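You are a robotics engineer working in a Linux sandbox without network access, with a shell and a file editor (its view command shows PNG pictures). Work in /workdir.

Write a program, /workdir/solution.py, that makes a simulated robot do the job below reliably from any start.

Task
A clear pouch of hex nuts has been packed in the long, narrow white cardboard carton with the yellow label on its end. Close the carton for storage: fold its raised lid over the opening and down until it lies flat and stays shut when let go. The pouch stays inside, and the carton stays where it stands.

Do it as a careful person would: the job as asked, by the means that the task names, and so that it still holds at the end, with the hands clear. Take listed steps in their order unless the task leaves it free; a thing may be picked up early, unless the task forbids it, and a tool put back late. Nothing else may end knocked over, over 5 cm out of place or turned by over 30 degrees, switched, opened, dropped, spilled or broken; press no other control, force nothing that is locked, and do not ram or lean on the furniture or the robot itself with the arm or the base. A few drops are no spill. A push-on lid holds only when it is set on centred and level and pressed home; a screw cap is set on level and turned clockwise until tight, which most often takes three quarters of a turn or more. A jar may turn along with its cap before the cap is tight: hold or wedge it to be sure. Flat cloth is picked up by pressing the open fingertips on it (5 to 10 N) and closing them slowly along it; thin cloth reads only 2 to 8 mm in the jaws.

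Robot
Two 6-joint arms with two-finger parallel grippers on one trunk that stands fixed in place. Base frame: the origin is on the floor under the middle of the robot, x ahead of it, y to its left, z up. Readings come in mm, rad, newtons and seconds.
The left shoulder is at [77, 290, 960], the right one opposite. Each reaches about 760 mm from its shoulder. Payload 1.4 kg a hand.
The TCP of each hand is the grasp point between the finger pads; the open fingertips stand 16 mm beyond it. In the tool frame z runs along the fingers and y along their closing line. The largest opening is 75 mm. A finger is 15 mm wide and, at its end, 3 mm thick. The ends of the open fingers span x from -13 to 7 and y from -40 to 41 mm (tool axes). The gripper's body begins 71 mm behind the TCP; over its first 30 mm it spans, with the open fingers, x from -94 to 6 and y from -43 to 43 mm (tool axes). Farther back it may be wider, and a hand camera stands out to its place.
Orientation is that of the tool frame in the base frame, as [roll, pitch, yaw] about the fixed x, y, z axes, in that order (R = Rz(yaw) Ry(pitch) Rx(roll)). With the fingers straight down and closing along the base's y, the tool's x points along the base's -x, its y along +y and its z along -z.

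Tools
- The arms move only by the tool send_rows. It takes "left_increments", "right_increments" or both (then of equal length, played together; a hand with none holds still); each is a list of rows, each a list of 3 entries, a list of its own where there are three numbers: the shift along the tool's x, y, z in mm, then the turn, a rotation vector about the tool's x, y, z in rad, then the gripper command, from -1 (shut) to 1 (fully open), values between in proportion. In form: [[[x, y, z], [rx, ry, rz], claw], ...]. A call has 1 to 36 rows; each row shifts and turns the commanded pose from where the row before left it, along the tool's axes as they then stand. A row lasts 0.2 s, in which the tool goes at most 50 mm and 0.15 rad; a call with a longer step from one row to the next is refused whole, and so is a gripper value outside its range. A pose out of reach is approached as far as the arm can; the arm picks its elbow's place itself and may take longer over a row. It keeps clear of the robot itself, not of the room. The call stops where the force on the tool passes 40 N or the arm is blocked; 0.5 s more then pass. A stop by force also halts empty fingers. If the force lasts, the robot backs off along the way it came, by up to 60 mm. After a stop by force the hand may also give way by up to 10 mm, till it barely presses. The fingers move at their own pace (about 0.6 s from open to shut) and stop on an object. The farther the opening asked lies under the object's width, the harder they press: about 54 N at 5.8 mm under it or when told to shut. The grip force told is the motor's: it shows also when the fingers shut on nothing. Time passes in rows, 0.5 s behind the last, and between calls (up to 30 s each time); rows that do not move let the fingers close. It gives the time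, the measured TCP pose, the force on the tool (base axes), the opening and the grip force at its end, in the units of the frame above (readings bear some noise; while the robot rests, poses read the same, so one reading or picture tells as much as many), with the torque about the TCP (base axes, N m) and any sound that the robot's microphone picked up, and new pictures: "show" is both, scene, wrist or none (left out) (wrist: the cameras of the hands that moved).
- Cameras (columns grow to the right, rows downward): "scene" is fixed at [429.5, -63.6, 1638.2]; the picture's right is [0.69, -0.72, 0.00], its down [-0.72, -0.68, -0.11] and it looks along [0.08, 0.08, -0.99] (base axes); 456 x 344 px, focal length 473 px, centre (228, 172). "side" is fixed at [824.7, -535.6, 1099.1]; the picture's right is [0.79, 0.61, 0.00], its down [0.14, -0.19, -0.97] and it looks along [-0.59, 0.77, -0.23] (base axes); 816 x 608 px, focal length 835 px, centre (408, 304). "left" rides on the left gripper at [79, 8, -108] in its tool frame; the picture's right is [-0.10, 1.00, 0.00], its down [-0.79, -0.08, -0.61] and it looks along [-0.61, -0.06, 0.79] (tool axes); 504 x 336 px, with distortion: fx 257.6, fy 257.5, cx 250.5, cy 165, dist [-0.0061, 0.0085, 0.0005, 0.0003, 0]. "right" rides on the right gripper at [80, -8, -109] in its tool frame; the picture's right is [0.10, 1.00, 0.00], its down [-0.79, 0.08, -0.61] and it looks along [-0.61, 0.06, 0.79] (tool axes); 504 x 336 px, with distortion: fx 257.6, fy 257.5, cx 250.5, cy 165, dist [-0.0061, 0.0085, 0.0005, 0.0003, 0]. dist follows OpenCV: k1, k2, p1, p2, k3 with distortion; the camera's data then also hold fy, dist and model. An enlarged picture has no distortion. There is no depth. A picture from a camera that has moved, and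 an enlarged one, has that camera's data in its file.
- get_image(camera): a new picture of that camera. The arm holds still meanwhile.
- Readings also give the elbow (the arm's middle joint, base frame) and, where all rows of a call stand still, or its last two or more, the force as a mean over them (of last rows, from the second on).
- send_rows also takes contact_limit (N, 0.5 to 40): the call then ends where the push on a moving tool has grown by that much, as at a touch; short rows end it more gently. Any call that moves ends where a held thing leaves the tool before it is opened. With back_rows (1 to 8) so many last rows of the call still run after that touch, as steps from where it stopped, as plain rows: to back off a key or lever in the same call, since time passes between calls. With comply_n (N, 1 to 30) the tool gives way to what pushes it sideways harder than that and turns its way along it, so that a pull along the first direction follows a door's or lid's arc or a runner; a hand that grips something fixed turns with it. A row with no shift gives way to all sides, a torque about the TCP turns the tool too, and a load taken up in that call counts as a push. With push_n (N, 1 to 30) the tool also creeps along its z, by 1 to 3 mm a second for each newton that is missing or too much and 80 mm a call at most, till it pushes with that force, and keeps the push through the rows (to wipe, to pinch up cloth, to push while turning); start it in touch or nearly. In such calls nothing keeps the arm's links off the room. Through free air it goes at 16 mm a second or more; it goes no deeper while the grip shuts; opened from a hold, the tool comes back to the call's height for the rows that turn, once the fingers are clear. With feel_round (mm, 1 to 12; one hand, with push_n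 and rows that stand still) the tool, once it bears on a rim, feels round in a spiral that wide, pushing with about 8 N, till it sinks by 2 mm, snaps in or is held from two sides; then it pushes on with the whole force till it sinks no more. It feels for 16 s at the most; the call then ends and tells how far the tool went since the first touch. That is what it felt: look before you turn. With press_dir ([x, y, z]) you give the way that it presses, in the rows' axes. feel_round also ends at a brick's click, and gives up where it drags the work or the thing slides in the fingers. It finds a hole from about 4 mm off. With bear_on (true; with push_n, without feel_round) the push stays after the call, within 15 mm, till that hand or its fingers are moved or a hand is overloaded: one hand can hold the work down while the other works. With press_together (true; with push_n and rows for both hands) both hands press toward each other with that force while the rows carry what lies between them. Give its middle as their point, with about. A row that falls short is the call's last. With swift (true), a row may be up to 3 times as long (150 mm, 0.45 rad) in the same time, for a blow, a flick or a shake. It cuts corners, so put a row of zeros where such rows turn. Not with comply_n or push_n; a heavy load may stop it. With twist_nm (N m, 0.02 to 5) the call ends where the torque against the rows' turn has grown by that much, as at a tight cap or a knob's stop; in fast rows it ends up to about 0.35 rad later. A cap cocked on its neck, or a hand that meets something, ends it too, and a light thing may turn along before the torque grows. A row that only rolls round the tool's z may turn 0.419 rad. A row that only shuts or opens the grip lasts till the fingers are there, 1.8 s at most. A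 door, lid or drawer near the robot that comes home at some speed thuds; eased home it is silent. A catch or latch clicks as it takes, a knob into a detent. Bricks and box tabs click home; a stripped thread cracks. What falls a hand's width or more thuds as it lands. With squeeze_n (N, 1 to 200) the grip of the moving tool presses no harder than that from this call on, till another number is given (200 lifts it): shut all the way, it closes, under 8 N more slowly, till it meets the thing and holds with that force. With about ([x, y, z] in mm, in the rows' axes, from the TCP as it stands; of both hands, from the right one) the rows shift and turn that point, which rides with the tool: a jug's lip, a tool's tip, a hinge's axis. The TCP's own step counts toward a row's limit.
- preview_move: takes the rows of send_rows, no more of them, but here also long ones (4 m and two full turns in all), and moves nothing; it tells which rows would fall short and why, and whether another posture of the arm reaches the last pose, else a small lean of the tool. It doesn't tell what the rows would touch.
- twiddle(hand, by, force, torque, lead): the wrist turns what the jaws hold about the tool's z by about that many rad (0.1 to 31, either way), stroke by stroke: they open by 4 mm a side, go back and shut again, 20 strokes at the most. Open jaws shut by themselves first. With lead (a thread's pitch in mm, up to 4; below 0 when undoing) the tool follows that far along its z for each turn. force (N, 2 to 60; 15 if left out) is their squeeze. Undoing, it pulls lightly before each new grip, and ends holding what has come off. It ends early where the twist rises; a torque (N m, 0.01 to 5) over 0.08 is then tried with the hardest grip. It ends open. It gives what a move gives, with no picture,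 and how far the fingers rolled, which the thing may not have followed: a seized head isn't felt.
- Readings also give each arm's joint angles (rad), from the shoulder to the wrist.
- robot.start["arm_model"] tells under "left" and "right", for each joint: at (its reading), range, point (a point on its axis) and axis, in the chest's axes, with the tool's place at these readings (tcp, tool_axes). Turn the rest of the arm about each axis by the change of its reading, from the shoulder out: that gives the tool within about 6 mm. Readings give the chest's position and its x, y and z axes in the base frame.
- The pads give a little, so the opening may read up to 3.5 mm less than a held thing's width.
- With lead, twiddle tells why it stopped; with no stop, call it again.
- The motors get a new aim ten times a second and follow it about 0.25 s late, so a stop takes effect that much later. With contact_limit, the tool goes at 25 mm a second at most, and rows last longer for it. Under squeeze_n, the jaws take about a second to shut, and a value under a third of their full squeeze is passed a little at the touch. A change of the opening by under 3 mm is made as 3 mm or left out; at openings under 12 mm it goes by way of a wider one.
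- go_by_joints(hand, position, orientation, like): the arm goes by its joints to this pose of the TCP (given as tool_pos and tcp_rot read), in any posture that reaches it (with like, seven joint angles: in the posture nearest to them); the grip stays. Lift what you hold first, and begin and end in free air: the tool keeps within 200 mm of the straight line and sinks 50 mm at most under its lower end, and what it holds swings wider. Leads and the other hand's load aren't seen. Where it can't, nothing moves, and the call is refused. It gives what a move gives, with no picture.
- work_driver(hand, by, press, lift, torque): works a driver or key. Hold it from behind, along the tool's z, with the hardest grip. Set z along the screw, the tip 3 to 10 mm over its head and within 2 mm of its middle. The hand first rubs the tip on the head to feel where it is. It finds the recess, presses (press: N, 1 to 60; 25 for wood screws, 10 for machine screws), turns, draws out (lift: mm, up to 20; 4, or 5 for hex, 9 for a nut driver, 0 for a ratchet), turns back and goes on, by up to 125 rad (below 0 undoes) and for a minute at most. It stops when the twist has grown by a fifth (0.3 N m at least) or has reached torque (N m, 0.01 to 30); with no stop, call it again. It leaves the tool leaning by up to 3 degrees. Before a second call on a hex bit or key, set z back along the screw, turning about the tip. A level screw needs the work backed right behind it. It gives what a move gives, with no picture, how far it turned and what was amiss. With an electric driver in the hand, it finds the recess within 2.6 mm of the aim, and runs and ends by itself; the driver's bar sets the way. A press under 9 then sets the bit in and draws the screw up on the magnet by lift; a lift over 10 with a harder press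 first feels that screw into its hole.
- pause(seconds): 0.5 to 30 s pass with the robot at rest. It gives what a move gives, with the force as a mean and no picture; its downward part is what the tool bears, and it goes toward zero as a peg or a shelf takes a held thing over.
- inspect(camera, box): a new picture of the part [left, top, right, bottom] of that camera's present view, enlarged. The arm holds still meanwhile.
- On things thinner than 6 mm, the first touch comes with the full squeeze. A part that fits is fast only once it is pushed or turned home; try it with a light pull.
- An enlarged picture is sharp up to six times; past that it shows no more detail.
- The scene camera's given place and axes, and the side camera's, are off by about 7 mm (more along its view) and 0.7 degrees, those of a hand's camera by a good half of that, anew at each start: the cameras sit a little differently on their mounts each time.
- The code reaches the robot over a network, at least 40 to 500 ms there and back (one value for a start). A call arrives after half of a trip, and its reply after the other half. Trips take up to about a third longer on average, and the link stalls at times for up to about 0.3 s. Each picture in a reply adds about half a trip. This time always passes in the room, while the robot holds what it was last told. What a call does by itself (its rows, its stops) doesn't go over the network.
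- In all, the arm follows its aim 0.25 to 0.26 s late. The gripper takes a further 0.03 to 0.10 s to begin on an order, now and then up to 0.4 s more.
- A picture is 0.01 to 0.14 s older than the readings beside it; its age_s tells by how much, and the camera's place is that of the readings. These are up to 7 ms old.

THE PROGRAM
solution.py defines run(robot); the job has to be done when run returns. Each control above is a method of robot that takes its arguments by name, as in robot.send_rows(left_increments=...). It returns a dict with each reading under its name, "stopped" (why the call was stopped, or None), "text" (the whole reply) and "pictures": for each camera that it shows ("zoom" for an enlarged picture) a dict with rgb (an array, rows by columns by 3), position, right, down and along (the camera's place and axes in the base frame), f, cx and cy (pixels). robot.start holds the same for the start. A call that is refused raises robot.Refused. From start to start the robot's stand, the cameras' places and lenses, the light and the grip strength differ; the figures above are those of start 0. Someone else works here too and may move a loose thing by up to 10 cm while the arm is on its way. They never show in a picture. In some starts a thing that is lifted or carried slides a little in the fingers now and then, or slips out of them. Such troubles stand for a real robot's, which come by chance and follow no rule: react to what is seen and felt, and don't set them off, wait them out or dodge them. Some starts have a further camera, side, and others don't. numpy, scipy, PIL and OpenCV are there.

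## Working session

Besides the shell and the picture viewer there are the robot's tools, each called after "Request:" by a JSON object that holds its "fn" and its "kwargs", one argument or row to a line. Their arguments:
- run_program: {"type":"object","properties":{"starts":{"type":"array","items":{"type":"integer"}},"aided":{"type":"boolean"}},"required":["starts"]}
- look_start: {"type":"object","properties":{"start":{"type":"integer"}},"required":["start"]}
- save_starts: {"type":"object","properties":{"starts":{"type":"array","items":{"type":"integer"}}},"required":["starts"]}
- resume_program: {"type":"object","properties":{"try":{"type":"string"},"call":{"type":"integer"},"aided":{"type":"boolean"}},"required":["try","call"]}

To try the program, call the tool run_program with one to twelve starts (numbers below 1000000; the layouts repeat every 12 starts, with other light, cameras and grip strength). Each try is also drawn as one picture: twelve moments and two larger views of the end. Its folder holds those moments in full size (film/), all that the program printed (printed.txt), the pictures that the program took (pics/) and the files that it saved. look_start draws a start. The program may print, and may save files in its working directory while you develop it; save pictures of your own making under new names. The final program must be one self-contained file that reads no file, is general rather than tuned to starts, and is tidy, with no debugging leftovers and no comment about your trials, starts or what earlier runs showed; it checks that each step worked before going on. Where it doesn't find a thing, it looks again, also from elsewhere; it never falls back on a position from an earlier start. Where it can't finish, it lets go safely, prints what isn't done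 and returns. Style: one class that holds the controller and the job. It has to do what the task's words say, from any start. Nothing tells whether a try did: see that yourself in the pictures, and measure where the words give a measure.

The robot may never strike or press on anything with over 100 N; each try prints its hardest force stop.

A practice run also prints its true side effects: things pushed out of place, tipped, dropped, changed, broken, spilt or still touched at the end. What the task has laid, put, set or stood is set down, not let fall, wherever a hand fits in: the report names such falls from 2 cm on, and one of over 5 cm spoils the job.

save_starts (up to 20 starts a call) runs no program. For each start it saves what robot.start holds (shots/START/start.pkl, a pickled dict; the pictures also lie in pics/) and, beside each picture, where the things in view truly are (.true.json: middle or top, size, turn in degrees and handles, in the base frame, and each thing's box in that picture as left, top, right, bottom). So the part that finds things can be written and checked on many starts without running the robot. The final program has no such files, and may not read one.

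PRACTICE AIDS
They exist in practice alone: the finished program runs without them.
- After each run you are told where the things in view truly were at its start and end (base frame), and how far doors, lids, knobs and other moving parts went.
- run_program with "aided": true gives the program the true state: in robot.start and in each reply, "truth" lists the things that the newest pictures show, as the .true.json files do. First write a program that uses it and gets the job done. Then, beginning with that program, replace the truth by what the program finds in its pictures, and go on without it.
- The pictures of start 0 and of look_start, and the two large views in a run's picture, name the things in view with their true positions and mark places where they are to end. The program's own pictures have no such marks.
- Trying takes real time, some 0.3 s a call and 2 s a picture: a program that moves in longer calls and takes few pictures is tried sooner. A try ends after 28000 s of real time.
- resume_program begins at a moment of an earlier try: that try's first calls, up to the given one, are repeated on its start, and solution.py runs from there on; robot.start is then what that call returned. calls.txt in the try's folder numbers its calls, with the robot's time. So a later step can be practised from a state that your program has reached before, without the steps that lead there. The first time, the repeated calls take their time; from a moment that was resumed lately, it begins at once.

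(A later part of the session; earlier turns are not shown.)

View /workdir/tmp/ends.png

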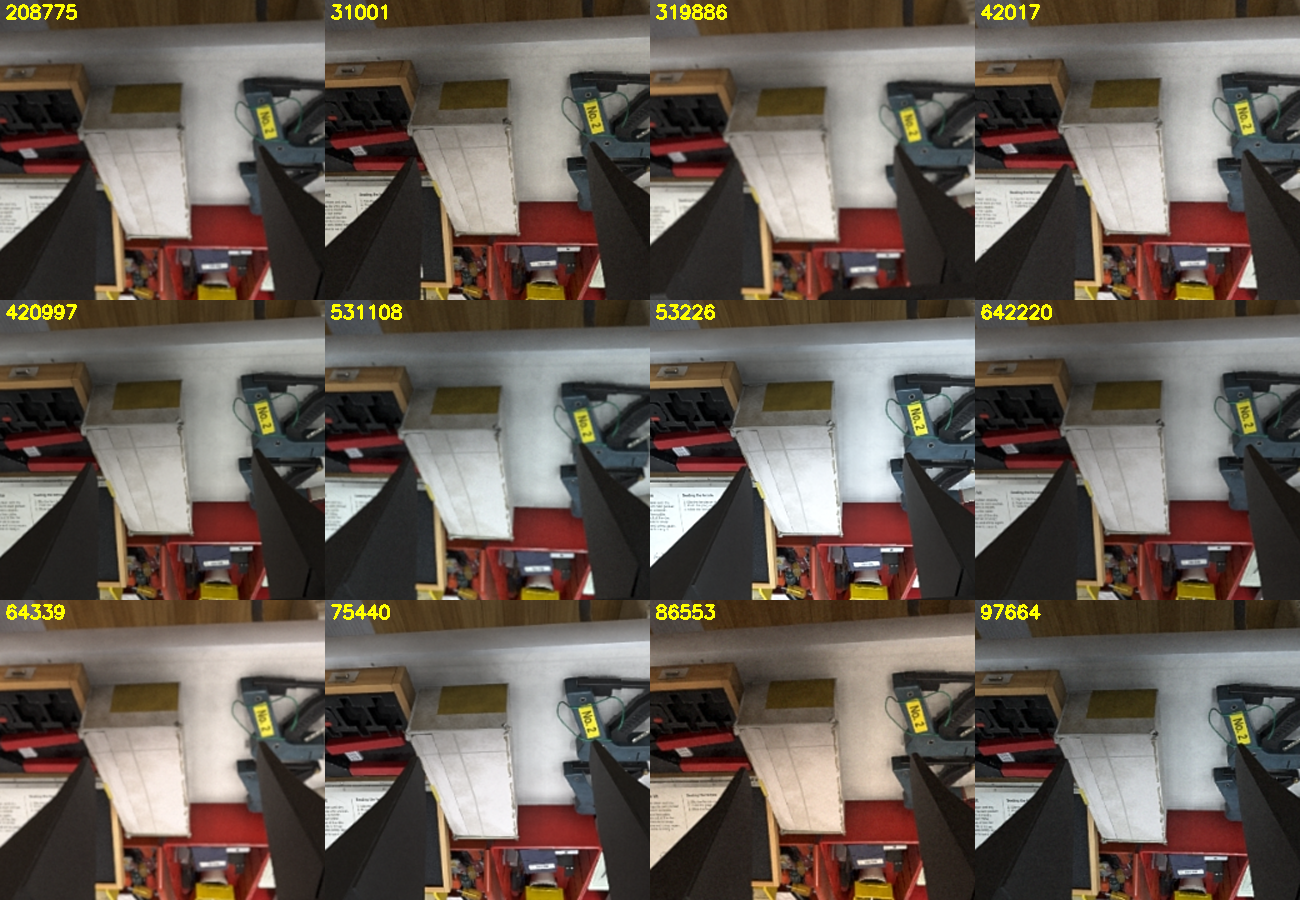

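View /workdir/runs/020_start642220/film.png

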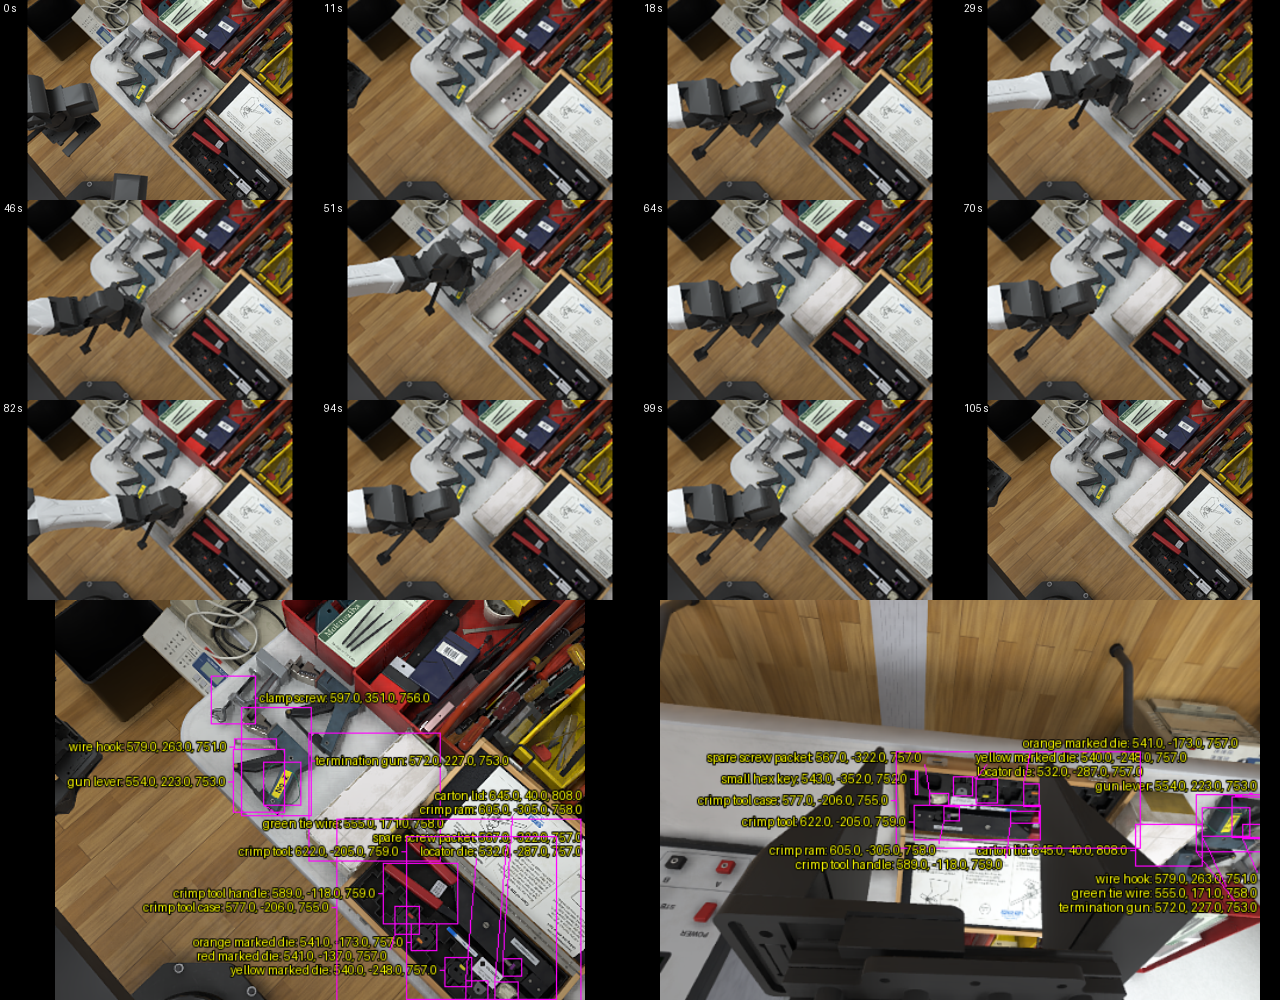

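Request:
{"fn": "run_program", "kwargs": {
  "starts": [703111,714222,725334,836445,847556,858667,969778,970881,181992,292103,303214,414325]
}}

```text
start 703111: the program ran to its end; ended at 101 s after 41 calls; force stops 0; side effects: none; picture: runs/021_start703111/film.png
truly, at the start (base frame, mm): carton lid middle [641.0, 95.0, 844.0], turned to 110.0 degrees (shut 0.0, open 240.0); red marked die middle [541.0, -137.0, 757.0], turned -90.0 degrees; orange marked die middle [541.0, -173.0, 757.0], turned -90.0 degrees; green tie wire middle [555.0, 171.0, 758.0]; gun lever middle [554.0, 223.0, 753.0], turned to -0.0 degrees (shut 0.0, open 20.0); outer fold of the carton lid middle [639.0, 101.0, 891.0], turned to 0.7 degrees (shut -58.0, open 150.0); yellow marked die middle [540.0, -248.0, 757.0], turned -90.0 degrees; crimp tool handle middle [589.0, -118.0, 759.0], turned to -0.0 degrees (shut 0.0, open 13.0); wire hook middle [579.0, 263.0, 751.0], turned -56.0 degrees; red jumper wire middle [581.0, 11.0, 745.0]; termination gun middle [572.0, 227.0, 753.0], turned -90.0 degrees; crimp tool case middle [577.0, -206.0, 755.0], turned -90.0 degrees; locator die middle [532.0, -287.0, 757.0], turned -90.0 degrees; crimp gauge middle [616.0, -140.0, 753.0], turned -84.0 degrees; clamp screw middle [597.0, 351.0, 756.0], turned to -0.0 degrees (shut 0.0, open 360.0)
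truly, at the end (base frame, mm): carton lid middle [641.0, 41.0, 808.0], turned to 0.1 degrees (shut 0.0, open 240.0); locator die middle [532.0, -287.0, 757.0], turned -90.0 degrees; yellow marked die middle [540.0, -248.0, 757.0], turned -90.0 degrees; small hex key middle [543.0, -352.0, 752.0], turned -90.0 degrees; spare screw packet middle [567.0, -322.0, 757.0], turned -90.0 degrees; gun lever middle [554.0, 223.0, 753.0], turned to -0.0 degrees (shut 0.0, open 20.0); orange marked die middle [541.0, -173.0, 757.0], turned -90.0 degrees; wire hook middle [579.0, 263.0, 751.0], turned -56.0 degrees; green tie wire middle [555.0, 171.0, 758.0]; red marked die middle [541.0, -137.0, 757.0], turned -90.0 degrees; clamp screw middle [597.0, 351.0, 756.0], turned to -0.0 degrees (shut 0.0, open 360.0); crimp tool case middle [577.0, -206.0, 755.0], turned -90.0 degrees; crimp ram middle [605.0, -305.0, 758.0], slid to -0.0 (shut 0.0, open 4.0); termination gun middle [572.0, 227.0, 753.0], turned -90.0 degrees; crimp tool middle [622.0, -205.0, 759.0], turned -90.0 degrees; crimp tool handle middle [589.0, -118.0, 759.0], turned to -0.0 degrees (shut 0.0, open 13.0)
truly, parts that move: carton lid turns from 0 (shut) to 240 (open) degrees: 110 at the start, 0.1 to 110 on the way, 0.1 at the end; gun lever turns from 0 (shut) to 20 (open) degrees: -0 at the start, -0 to -0 on the way, -0 at the end; outer fold of the carton lid turns from -58 (shut) to 150 (open) degrees: 0.7 at the start, -58.5 to 0.7 on the way, -58.5 at the end; crimp tool handle turns from 0 (shut) to 13 (open) degrees: -0 at the start, -0 to -0 on the way, -0 at the end; clamp screw turns from 0 (shut) to 360 (open) degrees: -0 at the start, -0 to -0 on the way, -0 at the end; crimp ram slides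 from 0 (shut) to 4 (open) mm: -0 at the start, -0 to -0 on the way, -0 at the end; gun lever turns from 0 (shut) to 20 (open) degrees: -0 at the start, -0 to -0 on the way, -0 at the end; gun lever turns from 0 (shut) to 20 (open) degrees: -0 at the start, -0 to -0 on the way, -0 at the end
The carton is shut.

start 714222: the program ran to its end; ended at 115 s after 44 calls; force stops 0; side effects: none; picture: runs/021_start714222/film.png
truly, at the start (base frame, mm): carton lid middle [591.0, -5.0, 844.0], turned to 110.0 degrees (shut 0.0, open 240.0); red marked die middle [491.0, -237.0, 757.0], turned -90.0 degrees; orange marked die middle [491.0, -273.0, 757.0], turned -90.0 degrees; crimp tool handle middle [539.0, -217.0, 759.0], turned to -0.0 degrees (shut 0.0, open 13.0); green tie wire middle [505.0, 71.0, 758.0]; yellow marked die middle [490.0, -348.0, 757.0], turned -90.0 degrees; gun lever middle [504.0, 123.0, 753.0], turned to -0.0 degrees (shut 0.0, open 20.0); red jumper wire middle [531.0, -89.0, 745.0]; outer fold of the carton lid middle [589.0, 1.0, 891.0], turned to 0.7 degrees (shut -58.0, open 150.0); crimp tool case middle [527.0, -306.0, 755.0], turned -90.0 degrees; locator die middle [482.0, -387.0, 757.0], turned -90.0 degrees; crimp gauge middle [566.0, -240.0, 753.0], turned -84.0 degrees; wire hook middle [529.0, 163.0, 751.0], turned -56.0 degrees; termination gun middle [522.0, 127.0, 753.0], turned -90.0 degrees; phone carton middle [593.0, -71.0, 775.0], turned -90.0 degrees; crimp tool middle [572.0, -305.0, 759.0], turned -90.0 degrees
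truly, at the end (base frame, mm): carton lid middle [591.0, -58.0, 808.0], turned to 0.1 degrees (shut 0.0, open 240.0); yellow marked die middle [490.0, -348.0, 757.0], turned -90.0 degrees; orange marked die middle [491.0, -273.0, 757.0], turned -90.0 degrees; locator die middle [482.0, -387.0, 757.0], turned -90.0 degrees; red marked die middle [491.0, -237.0, 757.0], turned -90.0 degrees; crimp tool case middle [527.0, -306.0, 755.0], turned -90.0 degrees; spare screw packet middle [517.0, -422.0, 757.0], turned -90.0 degrees; small hex key middle [493.0, -452.0, 752.0], turned -90.0 degrees; clamp screw middle [547.0, 251.0, 756.0], turned to -0.0 degrees (shut 0.0, open 360.0); crimp tool handle middle [539.0, -217.0, 759.0], turned to -0.0 degrees (shut 0.0, open 13.0); crimp ram middle [555.0, -405.0, 758.0], slid to -0.0 (shut 0.0, open 4.0); wire hook middle [529.0, 163.0, 751.0], turned -56.0 degrees; crimp tool middle [572.0, -305.0, 759.0], turned -90.0 degrees; gun lever middle [504.0, 123.0, 753.0], turned to -0.0 degrees (shut 0.0, open 20.0); crimp gauge middle [566.0, -240.0, 753.0], turned -84.0 degrees; green tie wire middle [505.0, 71.0, 758.0]
truly, parts that move: carton lid turns from 0 (shut) to 240 (open) degrees: 110 at the start, 0.1 to 110 on the way, 0.1 at the end; crimp tool handle turns from 0 (shut) to 13 (open) degrees: -0 at the start, -0 to -0 on the way, -0 at the end; gun lever turns from 0 (shut) to 20 (open) degrees: -0 at the start, -0 to -0 on the way, -0 at the end; outer fold of the carton lid turns from -58 (shut) to 150 (open) degrees: 0.7 at the start, -58.5 to 0.7 on the way, -58.5 at the end; clamp screw turns from 0 (shut) to 360 (open) degrees: -0 at the start, -0 to -0 on the way, -0 at the end; crimp ram slides from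 0 (shut) to 4 (open) mm: -0 at the start, -0 to -0 on the way, -0 at the end; gun lever turns from 0 (shut) to 20 (open) degrees: -0 at the start, -0 to -0 on the way, -0 at the end; gun lever turns from 0 (shut) to 20 (open) degrees: -0 at the start, -0 to -0 on the way, -0 at the end
The carton is shut.

start 725334: the program ran to its end; ended at 113 s after 41 calls; force stops 0; side effects: none; picture: runs/021_start725334/film.png
truly, at the start (base frame, mm): carton lid middle [591.0, -5.0, 844.0], turned to 110.0 degrees (shut 0.0, open 240.0); red marked die middle [491.0, -237.0, 757.0], turned -90.0 degrees; orange marked die middle [491.0, -273.0, 757.0], turned -90.0 degrees; green tie wire middle [505.0, 71.0, 758.0]; crimp tool handle middle [539.0, -217.0, 759.0], turned to -0.0 degrees (shut 0.0, open 13.0); gun lever middle [504.0, 123.0, 753.0], turned to -0.0 degrees (shut 0.0, open 20.0); red jumper wire middle [531.0, -89.0, 745.0]; outer fold of the carton lid middle [589.0, 1.0, 891.0], turned to 0.7 degrees (shut -58.0, open 150.0); yellow marked die middle [490.0, -348.0, 757.0], turned -90.0 degrees; wire hook middle [529.0, 163.0, 751.0], turned -56.0 degrees; crimp tool case middle [527.0, -306.0, 755.0], turned -90.0 degrees; termination gun middle [522.0, 127.0, 753.0], turned -90.0 degrees; crimp gauge middle [566.0, -240.0, 753.0], turned -84.0 degrees; locator die middle [482.0, -387.0, 757.0], turned -90.0 degrees; phone carton middle [593.0, -71.0, 775.0], turned -90.0 degrees; crimp tool middle [572.0, -305.0, 759.0], turned -90.0 degrees
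truly, at the end (base frame, mm): carton lid middle [592.0, -59.0, 808.0], turned to 0.1 degrees (shut 0.0, open 240.0); yellow marked die middle [490.0, -348.0, 757.0], turned -90.0 degrees; orange marked die middle [491.0, -273.0, 757.0], turned -90.0 degrees; locator die middle [482.0, -387.0, 757.0], turned -90.0 degrees; red marked die middle [491.0, -237.0, 757.0], turned -90.0 degrees; crimp tool case middle [527.0, -306.0, 755.0], turned -90.0 degrees; spare screw packet middle [517.0, -422.0, 757.0], turned -90.0 degrees; clamp screw middle [547.0, 251.0, 756.0], turned to -0.0 degrees (shut 0.0, open 360.0); small hex key middle [493.0, -452.0, 752.0], turned -90.0 degrees; crimp tool handle middle [539.0, -217.0, 759.0], turned to -0.0 degrees (shut 0.0, open 13.0); wire hook middle [529.0, 163.0, 751.0], turned -56.0 degrees; crimp ram middle [555.0, -405.0, 758.0], slid to -0.0 (shut 0.0, open 4.0); gun lever middle [504.0, 123.0, 753.0], turned to -0.0 degrees (shut 0.0, open 20.0); crimp tool middle [572.0, -305.0, 759.0], turned -90.0 degrees; crimp gauge middle [566.0, -240.0, 753.0], turned -84.0 degrees; green tie wire middle [505.0, 71.0, 758.0]
truly, parts that move: carton lid turns from 0 (shut) to 240 (open) degrees: 110 at the start, 0.1 to 110 on the way, 0.1 at the end; crimp tool handle turns from 0 (shut) to 13 (open) degrees: -0 at the start, -0 to -0 on the way, -0 at the end; gun lever turns from 0 (shut) to 20 (open) degrees: -0 at the start, -0 to -0 on the way, -0 at the end; outer fold of the carton lid turns from -58 (shut) to 150 (open) degrees: 0.7 at the start, -58.5 to 0.7 on the way, -58.5 at the end; clamp screw turns from 0 (shut) to 360 (open) degrees: -0 at the start, -0 to -0 on the way, -0 at the end; crimp ram slides from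 0 (shut) to 4 (open) mm: -0 at the start, -0 to -0 on the way, -0 at the end; gun lever turns from 0 (shut) to 20 (open) degrees: -0 at the start, -0 to -0 on the way, -0 at the end; gun lever turns from 0 (shut) to 20 (open) degrees: -0 at the start, -0 to -0 on the way, -0 at the end
The carton is shut.

start 836445: the program ran to its end; ended at 105 s after 44 calls; force stops 0; side effects: none; picture: runs/021_start836445/film.png
truly, at the start (base frame, mm): carton lid middle [591.0, -5.0, 844.0], turned to 110.0 degrees (shut 0.0, open 240.0); red marked die middle [491.0, -237.0, 757.0], turned -90.0 degrees; orange marked die middle [491.0, -273.0, 757.0], turned -90.0 degrees; gun lever middle [504.0, 123.0, 753.0], turned to -0.0 degrees (shut 0.0, open 20.0); crimp tool handle middle [539.0, -217.0, 759.0], turned to -0.0 degrees (shut 0.0, open 13.0); yellow marked die middle [490.0, -348.0, 757.0], turned -90.0 degrees; green tie wire middle [505.0, 71.0, 758.0]; crimp tool case middle [527.0, -306.0, 755.0], turned -90.0 degrees; wire hook middle [529.0, 163.0, 751.0], turned -56.0 degrees; locator die middle [482.0, -387.0, 757.0], turned -90.0 degrees; outer fold of the carton lid middle [589.0, 1.0, 891.0], turned to 0.7 degrees (shut -58.0, open 150.0); crimp gauge middle [566.0, -240.0, 753.0], turned -84.0 degrees; termination gun middle [522.0, 127.0, 753.0], turned -90.0 degrees; red jumper wire middle [531.0, -89.0, 745.0]; crimp tool middle [572.0, -305.0, 759.0], turned -90.0 degrees; clamp screw middle [547.0, 251.0, 756.0], turned to -0.0 degrees (shut 0.0, open 360.0)
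truly, at the end (base frame, mm): carton lid middle [592.0, -58.0, 808.0], turned to 0.1 degrees (shut 0.0, open 240.0); orange marked die middle [491.0, -273.0, 757.0], turned -90.0 degrees; yellow marked die middle [490.0, -348.0, 757.0], turned -90.0 degrees; locator die middle [482.0, -387.0, 757.0], turned -90.0 degrees; red marked die middle [491.0, -237.0, 757.0], turned -90.0 degrees; crimp tool case middle [527.0, -306.0, 755.0], turned -90.0 degrees; spare screw packet middle [517.0, -422.0, 757.0], turned -90.0 degrees; clamp screw middle [547.0, 251.0, 756.0], turned to -0.0 degrees (shut 0.0, open 360.0); small hex key middle [493.0, -452.0, 752.0], turned -90.0 degrees; crimp tool handle middle [539.0, -217.0, 759.0], turned to -0.0 degrees (shut 0.0, open 13.0); wire hook middle [529.0, 163.0, 751.0], turned -56.0 degrees; crimp ram middle [555.0, -405.0, 758.0], slid to -0.0 (shut 0.0, open 4.0); gun lever middle [504.0, 123.0, 753.0], turned to -0.0 degrees (shut 0.0, open 20.0); crimp tool middle [572.0, -305.0, 759.0], turned -90.0 degrees; crimp gauge middle [566.0, -240.0, 753.0], turned -84.0 degrees; green tie wire middle [505.0, 71.0, 758.0]
truly, parts that move: carton lid turns from 0 (shut) to 240 (open) degrees: 110 at the start, 0.1 to 110 on the way, 0.1 at the end; gun lever turns from 0 (shut) to 20 (open) degrees: -0 at the start, -0 to -0 on the way, -0 at the end; crimp tool handle turns from 0 (shut) to 13 (open) degrees: -0 at the start, -0 to -0 on the way, -0 at the end; outer fold of the carton lid turns from -58 (shut) to 150 (open) degrees: 0.7 at the start, -58.5 to 0.7 on the way, -58.5 at the end; clamp screw turns from 0 (shut) to 360 (open) degrees: -0 at the start, -0 to -0 on the way, -0 at the end; crimp ram slides from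 0 (shut) to 4 (open) mm: -0 at the start, -0 to -0 on the way, -0 at the end; gun lever turns from 0 (shut) to 20 (open) degrees: -0 at the start, -0 to -0 on the way, -0 at the end; gun lever turns from 0 (shut) to 20 (open) degrees: -0 at the start, -0 to -0 on the way, -0 at the end
The carton is shut.

start 847556: the program ran to its end; ended at 109 s after 42 calls; force stops 0; side effects: none; picture: runs/021_start847556/film.png
truly, at the start (base frame, mm): carton lid middle [591.0, 45.0, 844.0], turned to 110.0 degrees (shut 0.0, open 240.0); red marked die middle [491.0, -187.0, 757.0], turned -90.0 degrees; orange marked die middle [491.0, -223.0, 757.0], turned -90.0 degrees; yellow marked die middle [490.0, -298.0, 757.0], turned -90.0 degrees; crimp tool handle middle [539.0, -167.0, 759.0], turned to -0.0 degrees (shut 0.0, open 13.0); crimp tool case middle [527.0, -256.0, 755.0], turned -90.0 degrees; locator die middle [482.0, -337.0, 757.0], turned -90.0 degrees; red jumper wire middle [531.0, -39.0, 745.0]; crimp gauge middle [566.0, -190.0, 753.0], turned -84.0 degrees; green tie wire middle [505.0, 121.0, 758.0]; outer fold of the carton lid middle [589.0, 51.0, 891.0], turned to 0.7 degrees (shut -58.0, open 150.0); gun lever middle [504.0, 173.0, 753.0], turned to -0.0 degrees (shut 0.0, open 20.0); crimp tool middle [572.0, -255.0, 759.0], turned -90.0 degrees; spare screw packet middle [517.0, -372.0, 757.0], turned -90.0 degrees; wire hook middle [529.0, 213.0, 751.0], turned -56.0 degrees; termination gun middle [522.0, 177.0, 753.0], turned -90.0 degrees
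truly, at the end (base frame, mm): carton lid middle [591.0, -9.0, 808.0], turned to 0.1 degrees (shut 0.0, open 240.0); locator die middle [482.0, -337.0, 757.0], turned -90.0 degrees; yellow marked die middle [490.0, -298.0, 757.0], turned -90.0 degrees; orange marked die middle [491.0, -223.0, 757.0], turned -90.0 degrees; small hex key middle [493.0, -402.0, 752.0], turned -90.0 degrees; spare screw packet middle [517.0, -372.0, 757.0], turned -90.0 degrees; red marked die middle [491.0, -187.0, 757.0], turned -90.0 degrees; crimp tool case middle [527.0, -256.0, 755.0], turned -90.0 degrees; clamp screw middle [547.0, 301.0, 756.0], turned to -0.0 degrees (shut 0.0, open 360.0); gun lever middle [504.0, 173.0, 753.0], turned to -0.0 degrees (shut 0.0, open 20.0); wire hook middle [529.0, 213.0, 751.0], turned -56.0 degrees; crimp ram middle [555.0, -355.0, 758.0], slid to -0.0 (shut 0.0, open 4.0); green tie wire middle [505.0, 121.0, 758.0]; crimp tool handle middle [539.0, -167.0, 759.0], turned to -0.0 degrees (shut 0.0, open 13.0); crimp tool middle [572.0, -255.0, 759.0], turned -90.0 degrees; termination gun middle [522.0, 177.0, 753.0], turned -90.0 degrees
truly, parts that move: carton lid turns from 0 (shut) to 240 (open) degrees: 110 at the start, 0.1 to 110 on the way, 0.1 at the end; crimp tool handle turns from 0 (shut) to 13 (open) degrees: -0 at the start, -0 to -0 on the way, -0 at the end; outer fold of the carton lid turns from -58 (shut) to 150 (open) degrees: 0.7 at the start, -58.5 to 0.7 on the way, -58.5 at the end; gun lever turns from 0 (shut) to 20 (open) degrees: -0 at the start, -0 to -0 on the way, -0 at the end; clamp screw turns from 0 (shut) to 360 (open) degrees: -0 at the start, -0 to -0 on the way, -0 at the end; crimp ram slides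 from 0 (shut) to 4 (open) mm: -0 at the start, -0 to -0 on the way, -0 at the end; gun lever turns from 0 (shut) to 20 (open) degrees: -0 at the start, -0 to -0 on the way, -0 at the end; gun lever turns from 0 (shut) to 20 (open) degrees: -0 at the start, -0 to -0 on the way, -0 at the end
The carton is shut.

start 858667: the program ran to its end; ended at 97 s after 41 calls; force stops 0; side effects: none; picture: runs/021_start858667/film.png
truly, at the start (base frame, mm): carton lid middle [641.0, 95.0, 844.0], turned to 110.0 degrees (shut 0.0, open 240.0); red marked die middle [541.0, -137.0, 757.0], turned -90.0 degrees; orange marked die middle [541.0, -173.0, 757.0], turned -90.0 degrees; yellow marked die middle [540.0, -248.0, 757.0], turned -90.0 degrees; crimp tool handle middle [589.0, -118.0, 759.0], turned to -0.0 degrees (shut 0.0, open 13.0); red jumper wire middle [581.0, 11.0, 745.0]; crimp tool case middle [577.0, -206.0, 755.0], turned -90.0 degrees; locator die middle [532.0, -287.0, 757.0], turned -90.0 degrees; outer fold of the carton lid middle [639.0, 101.0, 891.0], turned to 0.7 degrees (shut -58.0, open 150.0); crimp gauge middle [616.0, -140.0, 753.0], turned -84.0 degrees
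truly, at the end (base frame, mm): carton lid middle [641.0, 40.0, 808.0], turned to 0.1 degrees (shut 0.0, open 240.0); locator die middle [532.0, -287.0, 757.0], turned -90.0 degrees; yellow marked die middle [540.0, -248.0, 757.0], turned -90.0 degrees; small hex key middle [543.0, -352.0, 752.0], turned -90.0 degrees; spare screw packet middle [567.0, -322.0, 757.0], turned -90.0 degrees; gun lever middle [554.0, 223.0, 753.0], turned to -0.0 degrees (shut 0.0, open 20.0); orange marked die middle [541.0, -173.0, 757.0], turned -90.0 degrees; wire hook middle [579.0, 263.0, 751.0], turned -56.0 degrees; green tie wire middle [555.0, 171.0, 758.0]; red marked die middle [541.0, -137.0, 757.0], turned -90.0 degrees; clamp screw middle [597.0, 351.0, 756.0], turned to -0.0 degrees (shut 0.0, open 360.0); crimp tool case middle [577.0, -206.0, 755.0], turned -90.0 degrees; crimp ram middle [605.0, -305.0, 758.0], slid to -0.0 (shut 0.0, open 4.0); termination gun middle [572.0, 227.0, 753.0], turned -90.0 degrees; crimp tool middle [622.0, -205.0, 759.0], turned -90.0 degrees; crimp tool handle middle [589.0, -118.0, 759.0], turned to -0.0 degrees (shut 0.0, open 13.0)
truly, parts that move: carton lid turns from 0 (shut) to 240 (open) degrees: 110 at the start, 0.1 to 110 on the way, 0.1 at the end; crimp tool handle turns from 0 (shut) to 13 (open) degrees: -0 at the start, -0 to -0 on the way, -0 at the end; outer fold of the carton lid turns from -58 (shut) to 150 (open) degrees: 0.7 at the start, -58.5 to 0.7 on the way, -58.5 at the end; gun lever turns from 0 (shut) to 20 (open) degrees: -0 at the start, -0 to -0 on the way, -0 at the end; clamp screw turns from 0 (shut) to 360 (open) degrees: -0 at the start, -0 to -0 on the way, -0 at the end; crimp ram slides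 from 0 (shut) to 4 (open) mm: -0 at the start, -0 to -0 on the way, -0 at the end; gun lever turns from 0 (shut) to 20 (open) degrees: -0 at the start, -0 to -0 on the way, -0 at the end; gun lever turns from 0 (shut) to 20 (open) degrees: -0 at the start, -0 to -0 on the way, -0 at the end
The carton is shut.

start 969778: the program ran to its end; ended at 96 s after 40 calls; force stops 0; side effects: none; picture: runs/021_start969778/film.png
truly, at the start (base frame, mm): carton lid middle [641.0, 95.0, 844.0], turned to 110.0 degrees (shut 0.0, open 240.0); red marked die middle [541.0, -137.0, 757.0], turned -90.0 degrees; orange marked die middle [541.0, -173.0, 757.0], turned -90.0 degrees; green tie wire middle [555.0, 171.0, 758.0]; yellow marked die middle [540.0, -248.0, 757.0], turned -90.0 degrees; outer fold of the carton lid middle [639.0, 101.0, 891.0], turned to 0.7 degrees (shut -58.0, open 150.0); gun lever middle [554.0, 223.0, 753.0], turned to -0.0 degrees (shut 0.0, open 20.0); crimp tool handle middle [589.0, -118.0, 759.0], turned to -0.0 degrees (shut 0.0, open 13.0); locator die middle [532.0, -287.0, 757.0], turned -90.0 degrees; crimp tool case middle [577.0, -206.0, 755.0], turned -90.0 degrees; termination gun middle [572.0, 227.0, 753.0], turned -90.0 degrees; wire hook middle [579.0, 263.0, 751.0], turned -56.0 degrees; crimp gauge middle [616.0, -140.0, 753.0], turned -84.0 degrees; red jumper wire middle [581.0, 11.0, 745.0]; spare screw packet middle [567.0, -322.0, 757.0], turned -90.0 degrees; crimp tool middle [622.0, -205.0, 759.0], turned -90.0 degrees
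truly, at the end (base frame, mm): carton lid middle [642.0, 41.0, 808.0], turned to 0.1 degrees (shut 0.0, open 240.0); locator die middle [532.0, -287.0, 757.0], turned -90.0 degrees; yellow marked die middle [540.0, -248.0, 757.0], turned -90.0 degrees; small hex key middle [543.0, -352.0, 752.0], turned -90.0 degrees; spare screw packet middle [567.0, -322.0, 757.0], turned -90.0 degrees; gun lever middle [554.0, 223.0, 753.0], turned to -0.0 degrees (shut 0.0, open 20.0); orange marked die middle [541.0, -173.0, 757.0], turned -90.0 degrees; wire hook middle [579.0, 263.0, 751.0], turned -56.0 degrees; green tie wire middle [555.0, 171.0, 758.0]; red marked die middle [541.0, -137.0, 757.0], turned -90.0 degrees; clamp screw middle [597.0, 351.0, 756.0], turned to -0.0 degrees (shut 0.0, open 360.0); crimp tool case middle [577.0, -206.0, 755.0], turned -90.0 degrees; crimp ram middle [605.0, -305.0, 758.0], slid to -0.0 (shut 0.0, open 4.0); termination gun middle [572.0, 227.0, 753.0], turned -90.0 degrees; crimp tool middle [622.0, -205.0, 759.0], turned -90.0 degrees; crimp tool handle middle [589.0, -118.0, 759.0], turned to -0.0 degrees (shut 0.0, open 13.0)
truly, parts that move: carton lid turns from 0 (shut) to 240 (open) degrees: 110 at the start, 0.1 to 110 on the way, 0.1 at the end; outer fold of the carton lid turns from -58 (shut) to 150 (open) degrees: 0.7 at the start, -58.5 to 0.7 on the way, -58.5 at the end; gun lever turns from 0 (shut) to 20 (open) degrees: -0 at the start, -0 to -0 on the way, -0 at the end; crimp tool handle turns from 0 (shut) to 13 (open) degrees: -0 at the start, -0 to -0 on the way, -0 at the end; clamp screw turns from 0 (shut) to 360 (open) degrees: -0 at the start, -0 to -0 on the way, -0 at the end; crimp ram slides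 from 0 (shut) to 4 (open) mm: -0 at the start, -0 to -0 on the way, -0 at the end; gun lever turns from 0 (shut) to 20 (open) degrees: -0 at the start, -0 to -0 on the way, -0 at the end; gun lever turns from 0 (shut) to 20 (open) degrees: -0 at the start, -0 to -0 on the way, -0 at the end
The carton is shut.

start 970881: the program ran to its end; ended at 111 s after 51 calls; force stops 0; side effects: none; picture: runs/021_start970881/film.png
truly, at the start (base frame, mm): carton lid middle [591.0, -5.0, 844.0], turned to 110.0 degrees (shut 0.0, open 240.0); green tie wire middle [505.0, 71.0, 758.0]; gun lever middle [504.0, 123.0, 753.0], turned to -0.0 degrees (shut 0.0, open 20.0); red marked die middle [491.0, -237.0, 757.0], turned -90.0 degrees; outer fold of the carton lid middle [589.0, 1.0, 891.0], turned to 0.7 degrees (shut -58.0, open 150.0); wire hook middle [529.0, 163.0, 751.0], turned -56.0 degrees; orange marked die middle [491.0, -273.0, 757.0], turned -90.0 degrees; termination gun middle [522.0, 127.0, 753.0], turned -90.0 degrees; crimp tool handle middle [539.0, -217.0, 759.0], turned to -0.0 degrees (shut 0.0, open 13.0); red jumper wire middle [531.0, -89.0, 745.0]; clamp screw middle [547.0, 251.0, 756.0], turned to -0.0 degrees (shut 0.0, open 360.0); yellow marked die middle [490.0, -348.0, 757.0], turned -90.0 degrees; crimp tool case middle [527.0, -306.0, 755.0], turned -90.0 degrees; crimp gauge middle [566.0, -240.0, 753.0], turned -84.0 degrees; phone carton middle [593.0, -71.0, 775.0], turned -90.0 degrees; locator die middle [482.0, -387.0, 757.0], turned -90.0 degrees
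truly, at the end (base frame, mm): carton lid middle [593.0, -59.0, 808.0], turned to 0.1 degrees (shut 0.0, open 240.0); yellow marked die middle [490.0, -348.0, 757.0], turned -90.0 degrees; orange marked die middle [491.0, -273.0, 757.0], turned -90.0 degrees; locator die middle [482.0, -387.0, 757.0], turned -90.0 degrees; red marked die middle [491.0, -237.0, 757.0], turned -90.0 degrees; crimp tool case middle [527.0, -306.0, 755.0], turned -90.0 degrees; spare screw packet middle [517.0, -422.0, 757.0], turned -90.0 degrees; small hex key middle [493.0, -452.0, 752.0], turned -90.0 degrees; clamp screw middle [547.0, 251.0, 756.0], turned to -0.0 degrees (shut 0.0, open 360.0); crimp tool handle middle [539.0, -217.0, 759.0], turned to -0.0 degrees (shut 0.0, open 13.0); crimp ram middle [555.0, -405.0, 758.0], slid to -0.0 (shut 0.0, open 4.0); wire hook middle [529.0, 163.0, 751.0], turned -56.0 degrees; crimp tool middle [572.0, -305.0, 759.0], turned -90.0 degrees; gun lever middle [504.0, 123.0, 753.0], turned to -0.0 degrees (shut 0.0, open 20.0); crimp gauge middle [566.0, -240.0, 753.0], turned -84.0 degrees; green tie wire middle [505.0, 71.0, 758.0]
truly, parts that move: carton lid turns from 0 (shut) to 240 (open) degrees: 110 at the start, 0.1 to 110 on the way, 0.1 at the end; gun lever turns from 0 (shut) to 20 (open) degrees: -0 at the start, -0 to -0 on the way, -0 at the end; outer fold of the carton lid turns from -58 (shut) to 150 (open) degrees: 0.7 at the start, -58.5 to 0.7 on the way, -58.5 at the end; crimp tool handle turns from 0 (shut) to 13 (open) degrees: -0 at the start, -0 to -0 on the way, -0 at the end; clamp screw turns from 0 (shut) to 360 (open) degrees: -0 at the start, -0 to -0 on the way, -0 at the end; crimp ram slides from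 0 (shut) to 4 (open) mm: -0 at the start, -0 to -0 on the way, -0 at the end; gun lever turns from 0 (shut) to 20 (open) degrees: -0 at the start, -0 to -0 on the way, -0 at the end; gun lever turns from 0 (shut) to 20 (open) degrees: -0 at the start, -0 to -0 on the way, -0 at the end
The carton is shut.

start 181992: the program ran to its end; ended at 130 s after 55 calls; force stops 0; side effects: none; picture: runs/021_start181992/film.png
truly, at the start (base frame, mm): carton lid middle [591.0, -5.0, 844.0], turned to 110.0 degrees (shut 0.0, open 240.0); red marked die middle [491.0, -237.0, 757.0], turned -90.0 degrees; orange marked die middle [491.0, -273.0, 757.0], turned -90.0 degrees; green tie wire middle [505.0, 71.0, 758.0]; crimp tool handle middle [539.0, -217.0, 759.0], turned to -0.0 degrees (shut 0.0, open 13.0); gun lever middle [504.0, 123.0, 753.0], turned to -0.0 degrees (shut 0.0, open 20.0); red jumper wire middle [531.0, -89.0, 745.0]; outer fold of the carton lid middle [589.0, 1.0, 891.0], turned to 0.7 degrees (shut -58.0, open 150.0); yellow marked die middle [490.0, -348.0, 757.0], turned -90.0 degrees; crimp tool case middle [527.0, -306.0, 755.0], turned -90.0 degrees; wire hook middle [529.0, 163.0, 751.0], turned -56.0 degrees; crimp gauge middle [566.0, -240.0, 753.0], turned -84.0 degrees; termination gun middle [522.0, 127.0, 753.0], turned -90.0 degrees; locator die middle [482.0, -387.0, 757.0], turned -90.0 degrees; phone carton middle [593.0, -71.0, 775.0], turned -90.0 degrees; crimp tool middle [572.0, -305.0, 759.0], turned -90.0 degrees
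truly, at the end (base frame, mm): carton lid middle [591.0, -59.0, 808.0], turned to 0.1 degrees (shut 0.0, open 240.0); yellow marked die middle [490.0, -348.0, 757.0], turned -90.0 degrees; orange marked die middle [491.0, -273.0, 757.0], turned -90.0 degrees; locator die middle [482.0, -387.0, 757.0], turned -90.0 degrees; red marked die middle [491.0, -237.0, 757.0], turned -90.0 degrees; crimp tool case middle [527.0, -306.0, 755.0], turned -90.0 degrees; spare screw packet middle [517.0, -422.0, 757.0], turned -90.0 degrees; clamp screw middle [547.0, 251.0, 756.0], turned to -0.0 degrees (shut 0.0, open 360.0); small hex key middle [493.0, -452.0, 752.0], turned -90.0 degrees; crimp tool handle middle [539.0, -217.0, 759.0], turned to -0.0 degrees (shut 0.0, open 13.0); wire hook middle [529.0, 163.0, 751.0], turned -56.0 degrees; gun lever middle [504.0, 123.0, 753.0], turned to -0.0 degrees (shut 0.0, open 20.0); crimp ram middle [555.0, -405.0, 758.0], slid to -0.0 (shut 0.0, open 4.0); crimp tool middle [572.0, -305.0, 759.0], turned -90.0 degrees; crimp gauge middle [566.0, -240.0, 753.0], turned -84.0 degrees; green tie wire middle [505.0, 71.0, 758.0]
truly, parts that move: carton lid turns from 0 (shut) to 240 (open) degrees: 110 at the start, 0.1 to 110 on the way, 0.1 at the end; crimp tool handle turns from 0 (shut) to 13 (open) degrees: -0 at the start, -0 to -0 on the way, -0 at the end; gun lever turns from 0 (shut) to 20 (open) degrees: -0 at the start, -0 to -0 on the way, -0 at the end; outer fold of the carton lid turns from -58 (shut) to 150 (open) degrees: 0.7 at the start, -58.5 to 0.7 on the way, -58.5 at the end; clamp screw turns from 0 (shut) to 360 (open) degrees: -0 at the start, -0 to -0 on the way, -0 at the end; crimp ram slides from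 0 (shut) to 4 (open) mm: -0 at the start, -0 to -0 on the way, -0 at the end; gun lever turns from 0 (shut) to 20 (open) degrees: -0 at the start, -0 to -0 on the way, -0 at the end; gun lever turns from 0 (shut) to 20 (open) degrees: -0 at the start, -0 to -0 on the way, -0 at the end
The carton is shut.

start 292103: the program ran to its end; ended at 100 s after 42 calls; force stops 0; side effects: none; picture: runs/021_start292103/film.png
truly, at the start (base frame, mm): carton lid middle [591.0, 45.0, 844.0], turned to 110.0 degrees (shut 0.0, open 240.0); outer fold of the carton lid middle [589.0, 51.0, 891.0], turned to 0.7 degrees (shut -58.0, open 150.0); green tie wire middle [505.0, 121.0, 758.0]; red marked die middle [491.0, -187.0, 757.0], turned -90.0 degrees; gun lever middle [504.0, 173.0, 753.0], turned to -0.0 degrees (shut 0.0, open 20.0); orange marked die middle [491.0, -223.0, 757.0], turned -90.0 degrees; termination gun middle [522.0, 177.0, 753.0], turned -90.0 degrees; wire hook middle [529.0, 213.0, 751.0], turned -56.0 degrees; yellow marked die middle [490.0, -298.0, 757.0], turned -90.0 degrees; crimp tool handle middle [539.0, -167.0, 759.0], turned to -0.0 degrees (shut 0.0, open 13.0); crimp tool case middle [527.0, -255.0, 755.0], turned -90.0 degrees; locator die middle [482.0, -337.0, 757.0], turned -90.0 degrees; red jumper wire middle [531.0, -39.0, 745.0]; crimp gauge middle [566.0, -190.0, 753.0], turned -84.0 degrees; phone carton middle [593.0, -21.0, 775.0], turned -90.0 degrees; clamp screw middle [547.0, 301.0, 756.0], turned to -0.0 degrees (shut 0.0, open 360.0)
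truly, at the end (base frame, mm): carton lid middle [591.0, -8.0, 808.0], turned to 0.1 degrees (shut 0.0, open 240.0); locator die middle [482.0, -337.0, 757.0], turned -90.0 degrees; yellow marked die middle [490.0, -298.0, 757.0], turned -90.0 degrees; orange marked die middle [491.0, -223.0, 757.0], turned -90.0 degrees; small hex key middle [493.0, -402.0, 752.0], turned -90.0 degrees; spare screw packet middle [517.0, -372.0, 757.0], turned -90.0 degrees; red marked die middle [491.0, -187.0, 757.0], turned -90.0 degrees; crimp tool case middle [527.0, -256.0, 755.0], turned -90.0 degrees; clamp screw middle [547.0, 301.0, 756.0], turned to -0.0 degrees (shut 0.0, open 360.0); gun lever middle [504.0, 173.0, 753.0], turned to -0.0 degrees (shut 0.0, open 20.0); wire hook middle [529.0, 213.0, 751.0], turned -56.0 degrees; crimp ram middle [555.0, -354.0, 758.0], slid to -0.0 (shut 0.0, open 4.0); crimp tool handle middle [539.0, -167.0, 759.0], turned to -0.0 degrees (shut 0.0, open 13.0); green tie wire middle [505.0, 121.0, 758.0]; crimp tool middle [572.0, -255.0, 759.0], turned -90.0 degrees; termination gun middle [522.0, 177.0, 753.0], turned -90.0 degrees
truly, parts that move: carton lid turns from 0 (shut) to 240 (open) degrees: 110 at the start, 0.1 to 110 on the way, 0.1 at the end; outer fold of the carton lid turns from -58 (shut) to 150 (open) degrees: 0.7 at the start, -58.5 to 0.7 on the way, -58.5 at the end; gun lever turns from 0 (shut) to 20 (open) degrees: -0 at the start, -0 to -0 on the way, -0 at the end; crimp tool handle turns from 0 (shut) to 13 (open) degrees: -0 at the start, -0 to -0 on the way, -0 at the end; clamp screw turns from 0 (shut) to 360 (open) degrees: -0 at the start, -0 to -0 on the way, -0 at the end; crimp ram slides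 from 0 (shut) to 4 (open) mm: -0 at the start, -0 to -0 on the way, -0 at the end; gun lever turns from 0 (shut) to 20 (open) degrees: -0 at the start, -0 to -0 on the way, -0 at the end; gun lever turns from 0 (shut) to 20 (open) degrees: -0 at the start, -0 to -0 on the way, -0 at the end
The carton is shut.

start 303214: the program ran to its end; ended at 105 s after 49 calls; force stops 0; side effects: none; picture: runs/021_start303214/film.png
truly, at the start (base frame, mm): carton lid middle [641.0, 95.0, 844.0], turned to 110.0 degrees (shut 0.0, open 240.0); red marked die middle [541.0, -137.0, 757.0], turned -90.0 degrees; orange marked die middle [541.0, -173.0, 757.0], turned -90.0 degrees; green tie wire middle [555.0, 171.0, 758.0]; yellow marked die middle [540.0, -248.0, 757.0], turned -90.0 degrees; outer fold of the carton lid middle [639.0, 101.0, 891.0], turned to 0.7 degrees (shut -58.0, open 150.0); gun lever middle [554.0, 223.0, 753.0], turned to -0.0 degrees (shut 0.0, open 20.0); locator die middle [532.0, -287.0, 757.0], turned -90.0 degrees; crimp tool handle middle [589.0, -118.0, 759.0], turned to -0.0 degrees (shut 0.0, open 13.0); crimp tool case middle [577.0, -206.0, 755.0], turned -90.0 degrees; termination gun middle [572.0, 227.0, 753.0], turned -90.0 degrees; red jumper wire middle [581.0, 11.0, 745.0]; wire hook middle [579.0, 263.0, 751.0], turned -56.0 degrees; crimp gauge middle [616.0, -140.0, 753.0], turned -84.0 degrees; spare screw packet middle [567.0, -322.0, 757.0], turned -90.0 degrees; crimp tool middle [622.0, -205.0, 759.0], turned -90.0 degrees
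truly, at the end (base frame, mm): carton lid middle [642.0, 41.0, 808.0], turned to 0.1 degrees (shut 0.0, open 240.0); locator die middle [532.0, -287.0, 757.0], turned -90.0 degrees; yellow marked die middle [540.0, -248.0, 757.0], turned -90.0 degrees; small hex key middle [543.0, -352.0, 752.0], turned -90.0 degrees; spare screw packet middle [567.0, -322.0, 757.0], turned -90.0 degrees; orange marked die middle [541.0, -173.0, 757.0], turned -90.0 degrees; gun lever middle [554.0, 223.0, 753.0], turned to -0.0 degrees (shut 0.0, open 20.0); wire hook middle [579.0, 263.0, 751.0], turned -56.0 degrees; green tie wire middle [555.0, 171.0, 758.0]; red marked die middle [541.0, -137.0, 757.0], turned -90.0 degrees; crimp tool case middle [577.0, -206.0, 755.0], turned -90.0 degrees; clamp screw middle [597.0, 351.0, 756.0], turned to -0.0 degrees (shut 0.0, open 360.0); crimp ram middle [605.0, -305.0, 758.0], slid to -0.0 (shut 0.0, open 4.0); termination gun middle [572.0, 227.0, 753.0], turned -90.0 degrees; crimp tool middle [622.0, -205.0, 759.0], turned -90.0 degrees; crimp tool handle middle [589.0, -118.0, 759.0], turned to -0.0 degrees (shut 0.0, open 13.0)
truly, parts that move: carton lid turns from 0 (shut) to 240 (open) degrees: 110 at the start, 0.1 to 110 on the way, 0.1 at the end; outer fold of the carton lid turns from -58 (shut) to 150 (open) degrees: 0.7 at the start, -58.5 to 0.7 on the way, -58.5 at the end; gun lever turns from 0 (shut) to 20 (open) degrees: -0 at the start, -0 to -0 on the way, -0 at the end; crimp tool handle turns from 0 (shut) to 13 (open) degrees: -0 at the start, -0 to -0 on the way, -0 at the end; clamp screw turns from 0 (shut) to 360 (open) degrees: -0 at the start, -0 to -0 on the way, -0 at the end; crimp ram slides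 from 0 (shut) to 4 (open) mm: -0 at the start, -0 to -0 on the way, -0 at the end; gun lever turns from 0 (shut) to 20 (open) degrees: -0 at the start, -0 to -0 on the way, -0 at the end; gun lever turns from 0 (shut) to 20 (open) degrees: -0 at the start, -0 to -0 on the way, -0 at the end
The carton is shut.

start 414325: the program ran to its end; ended at 101 s after 43 calls; force stops 0; side effects: none; picture: runs/021_start414325/film.png
truly, at the start (base frame, mm): carton lid middle [641.0, 95.0, 844.0], turned to 110.0 degrees (shut 0.0, open 240.0); red marked die middle [541.0, -137.0, 757.0], turned -90.0 degrees; orange marked die middle [541.0, -173.0, 757.0], turned -90.0 degrees; yellow marked die middle [540.0, -248.0, 757.0], turned -90.0 degrees; green tie wire middle [555.0, 171.0, 758.0]; gun lever middle [554.0, 223.0, 753.0], turned to -0.0 degrees (shut 0.0, open 20.0); locator die middle [532.0, -287.0, 757.0], turned -90.0 degrees; crimp tool handle middle [589.0, -118.0, 759.0], turned to -0.0 degrees (shut 0.0, open 13.0); crimp tool case middle [577.0, -206.0, 755.0], turned -90.0 degrees; outer fold of the carton lid middle [639.0, 101.0, 891.0], turned to 0.7 degrees (shut -58.0, open 150.0); wire hook middle [579.0, 263.0, 751.0], turned -56.0 degrees; termination gun middle [572.0, 227.0, 753.0], turned -90.0 degrees; crimp gauge middle [616.0, -140.0, 753.0], turned -84.0 degrees; red jumper wire middle [581.0, 11.0, 745.0]; crimp tool middle [622.0, -205.0, 759.0], turned -90.0 degrees; crimp ram middle [605.0, -305.0, 758.0], slid to -0.0 (shut 0.0, open 4.0)
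truly, at the end (base frame, mm): carton lid middle [642.0, 41.0, 808.0], turned to 0.1 degrees (shut 0.0, open 240.0); locator die middle [532.0, -287.0, 757.0], turned -90.0 degrees; yellow marked die middle [540.0, -248.0, 757.0], turned -90.0 degrees; small hex key middle [543.0, -352.0, 752.0], turned -90.0 degrees; spare screw packet middle [567.0, -322.0, 757.0], turned -90.0 degrees; gun lever middle [554.0, 223.0, 753.0], turned to -0.0 degrees (shut 0.0, open 20.0); orange marked die middle [541.0, -173.0, 757.0], turned -90.0 degrees; wire hook middle [579.0, 263.0, 751.0], turned -56.0 degrees; green tie wire middle [555.0, 171.0, 758.0]; red marked die middle [541.0, -137.0, 757.0], turned -90.0 degrees; clamp screw middle [597.0, 351.0, 756.0], turned to -0.0 degrees (shut 0.0, open 360.0); crimp tool case middle [577.0, -206.0, 755.0], turned -90.0 degrees; crimp ram middle [605.0, -305.0, 758.0], slid to -0.0 (shut 0.0, open 4.0); termination gun middle [572.0, 227.0, 753.0], turned -90.0 degrees; crimp tool middle [622.0, -205.0, 759.0], turned -90.0 degrees; crimp tool handle middle [589.0, -118.0, 759.0], turned to -0.0 degrees (shut 0.0, open 13.0)
truly, parts that move: carton lid turns from 0 (shut) to 240 (open) degrees: 110 at the start, 0.1 to 110 on the way, 0.1 at the end; gun lever turns from 0 (shut) to 20 (open) degrees: -0 at the start, -0 to -0 on the way, -0 at the end; crimp tool handle turns from 0 (shut) to 13 (open) degrees: -0 at the start, -0 to -0 on the way, -0 at the end; outer fold of the carton lid turns from -58 (shut) to 150 (open) degrees: 0.7 at the start, -58.5 to 0.7 on the way, -58.5 at the end; crimp ram slides from 0 (shut) to 4 (open) mm: -0 at the start, -0 to -0 on the way, -0 at the end; clamp screw turns from 0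 (shut) to 360 (open) degrees: -0 at the start, -0 to -0 on the way, -0 at the end; gun lever turns from 0 (shut) to 20 (open) degrees: -0 at the start, -0 to -0 on the way, -0 at the end; gun lever turns from 0 (shut) to 20 (open) degrees: -0 at the start, -0 to -0 on the way, -0 at the end
The carton is shut.
```

```bash
cd /workdir && python3 - <<'E'
import glob,cv2,numpy as np
ims=[]
for d in sorted(glob.glob('runs/021_*')):
    f=sorted(glob.glob(d+'/pics/*_left.png'))[-1]
    im=cv2.imread(f)[10:250,110:370].copy()
    cv2.putText(im,d.split('start')[1],(5,18),0,0.6,(0,255,255),2); ims.append(im)
cv2.imwrite('tmp/ends2.png',np.vstack([np.hstack(ims[i:i+4]) for i in (0,4,8)]))
E
cat runs/02[01]_*/printed.txt | sort | uniq -c; cmp solution.py runs/021_start414325/solution.py && echo unchanged; grep -c -i thud runs/02[01]_*/calls.txt | head -3
```

```text
     24 The carton is shut.
unchanged
runs/020_start208775/calls.txt:0
runs/020_start31001/calls.txt:0
runs/020_start319886/calls.txt:0
```

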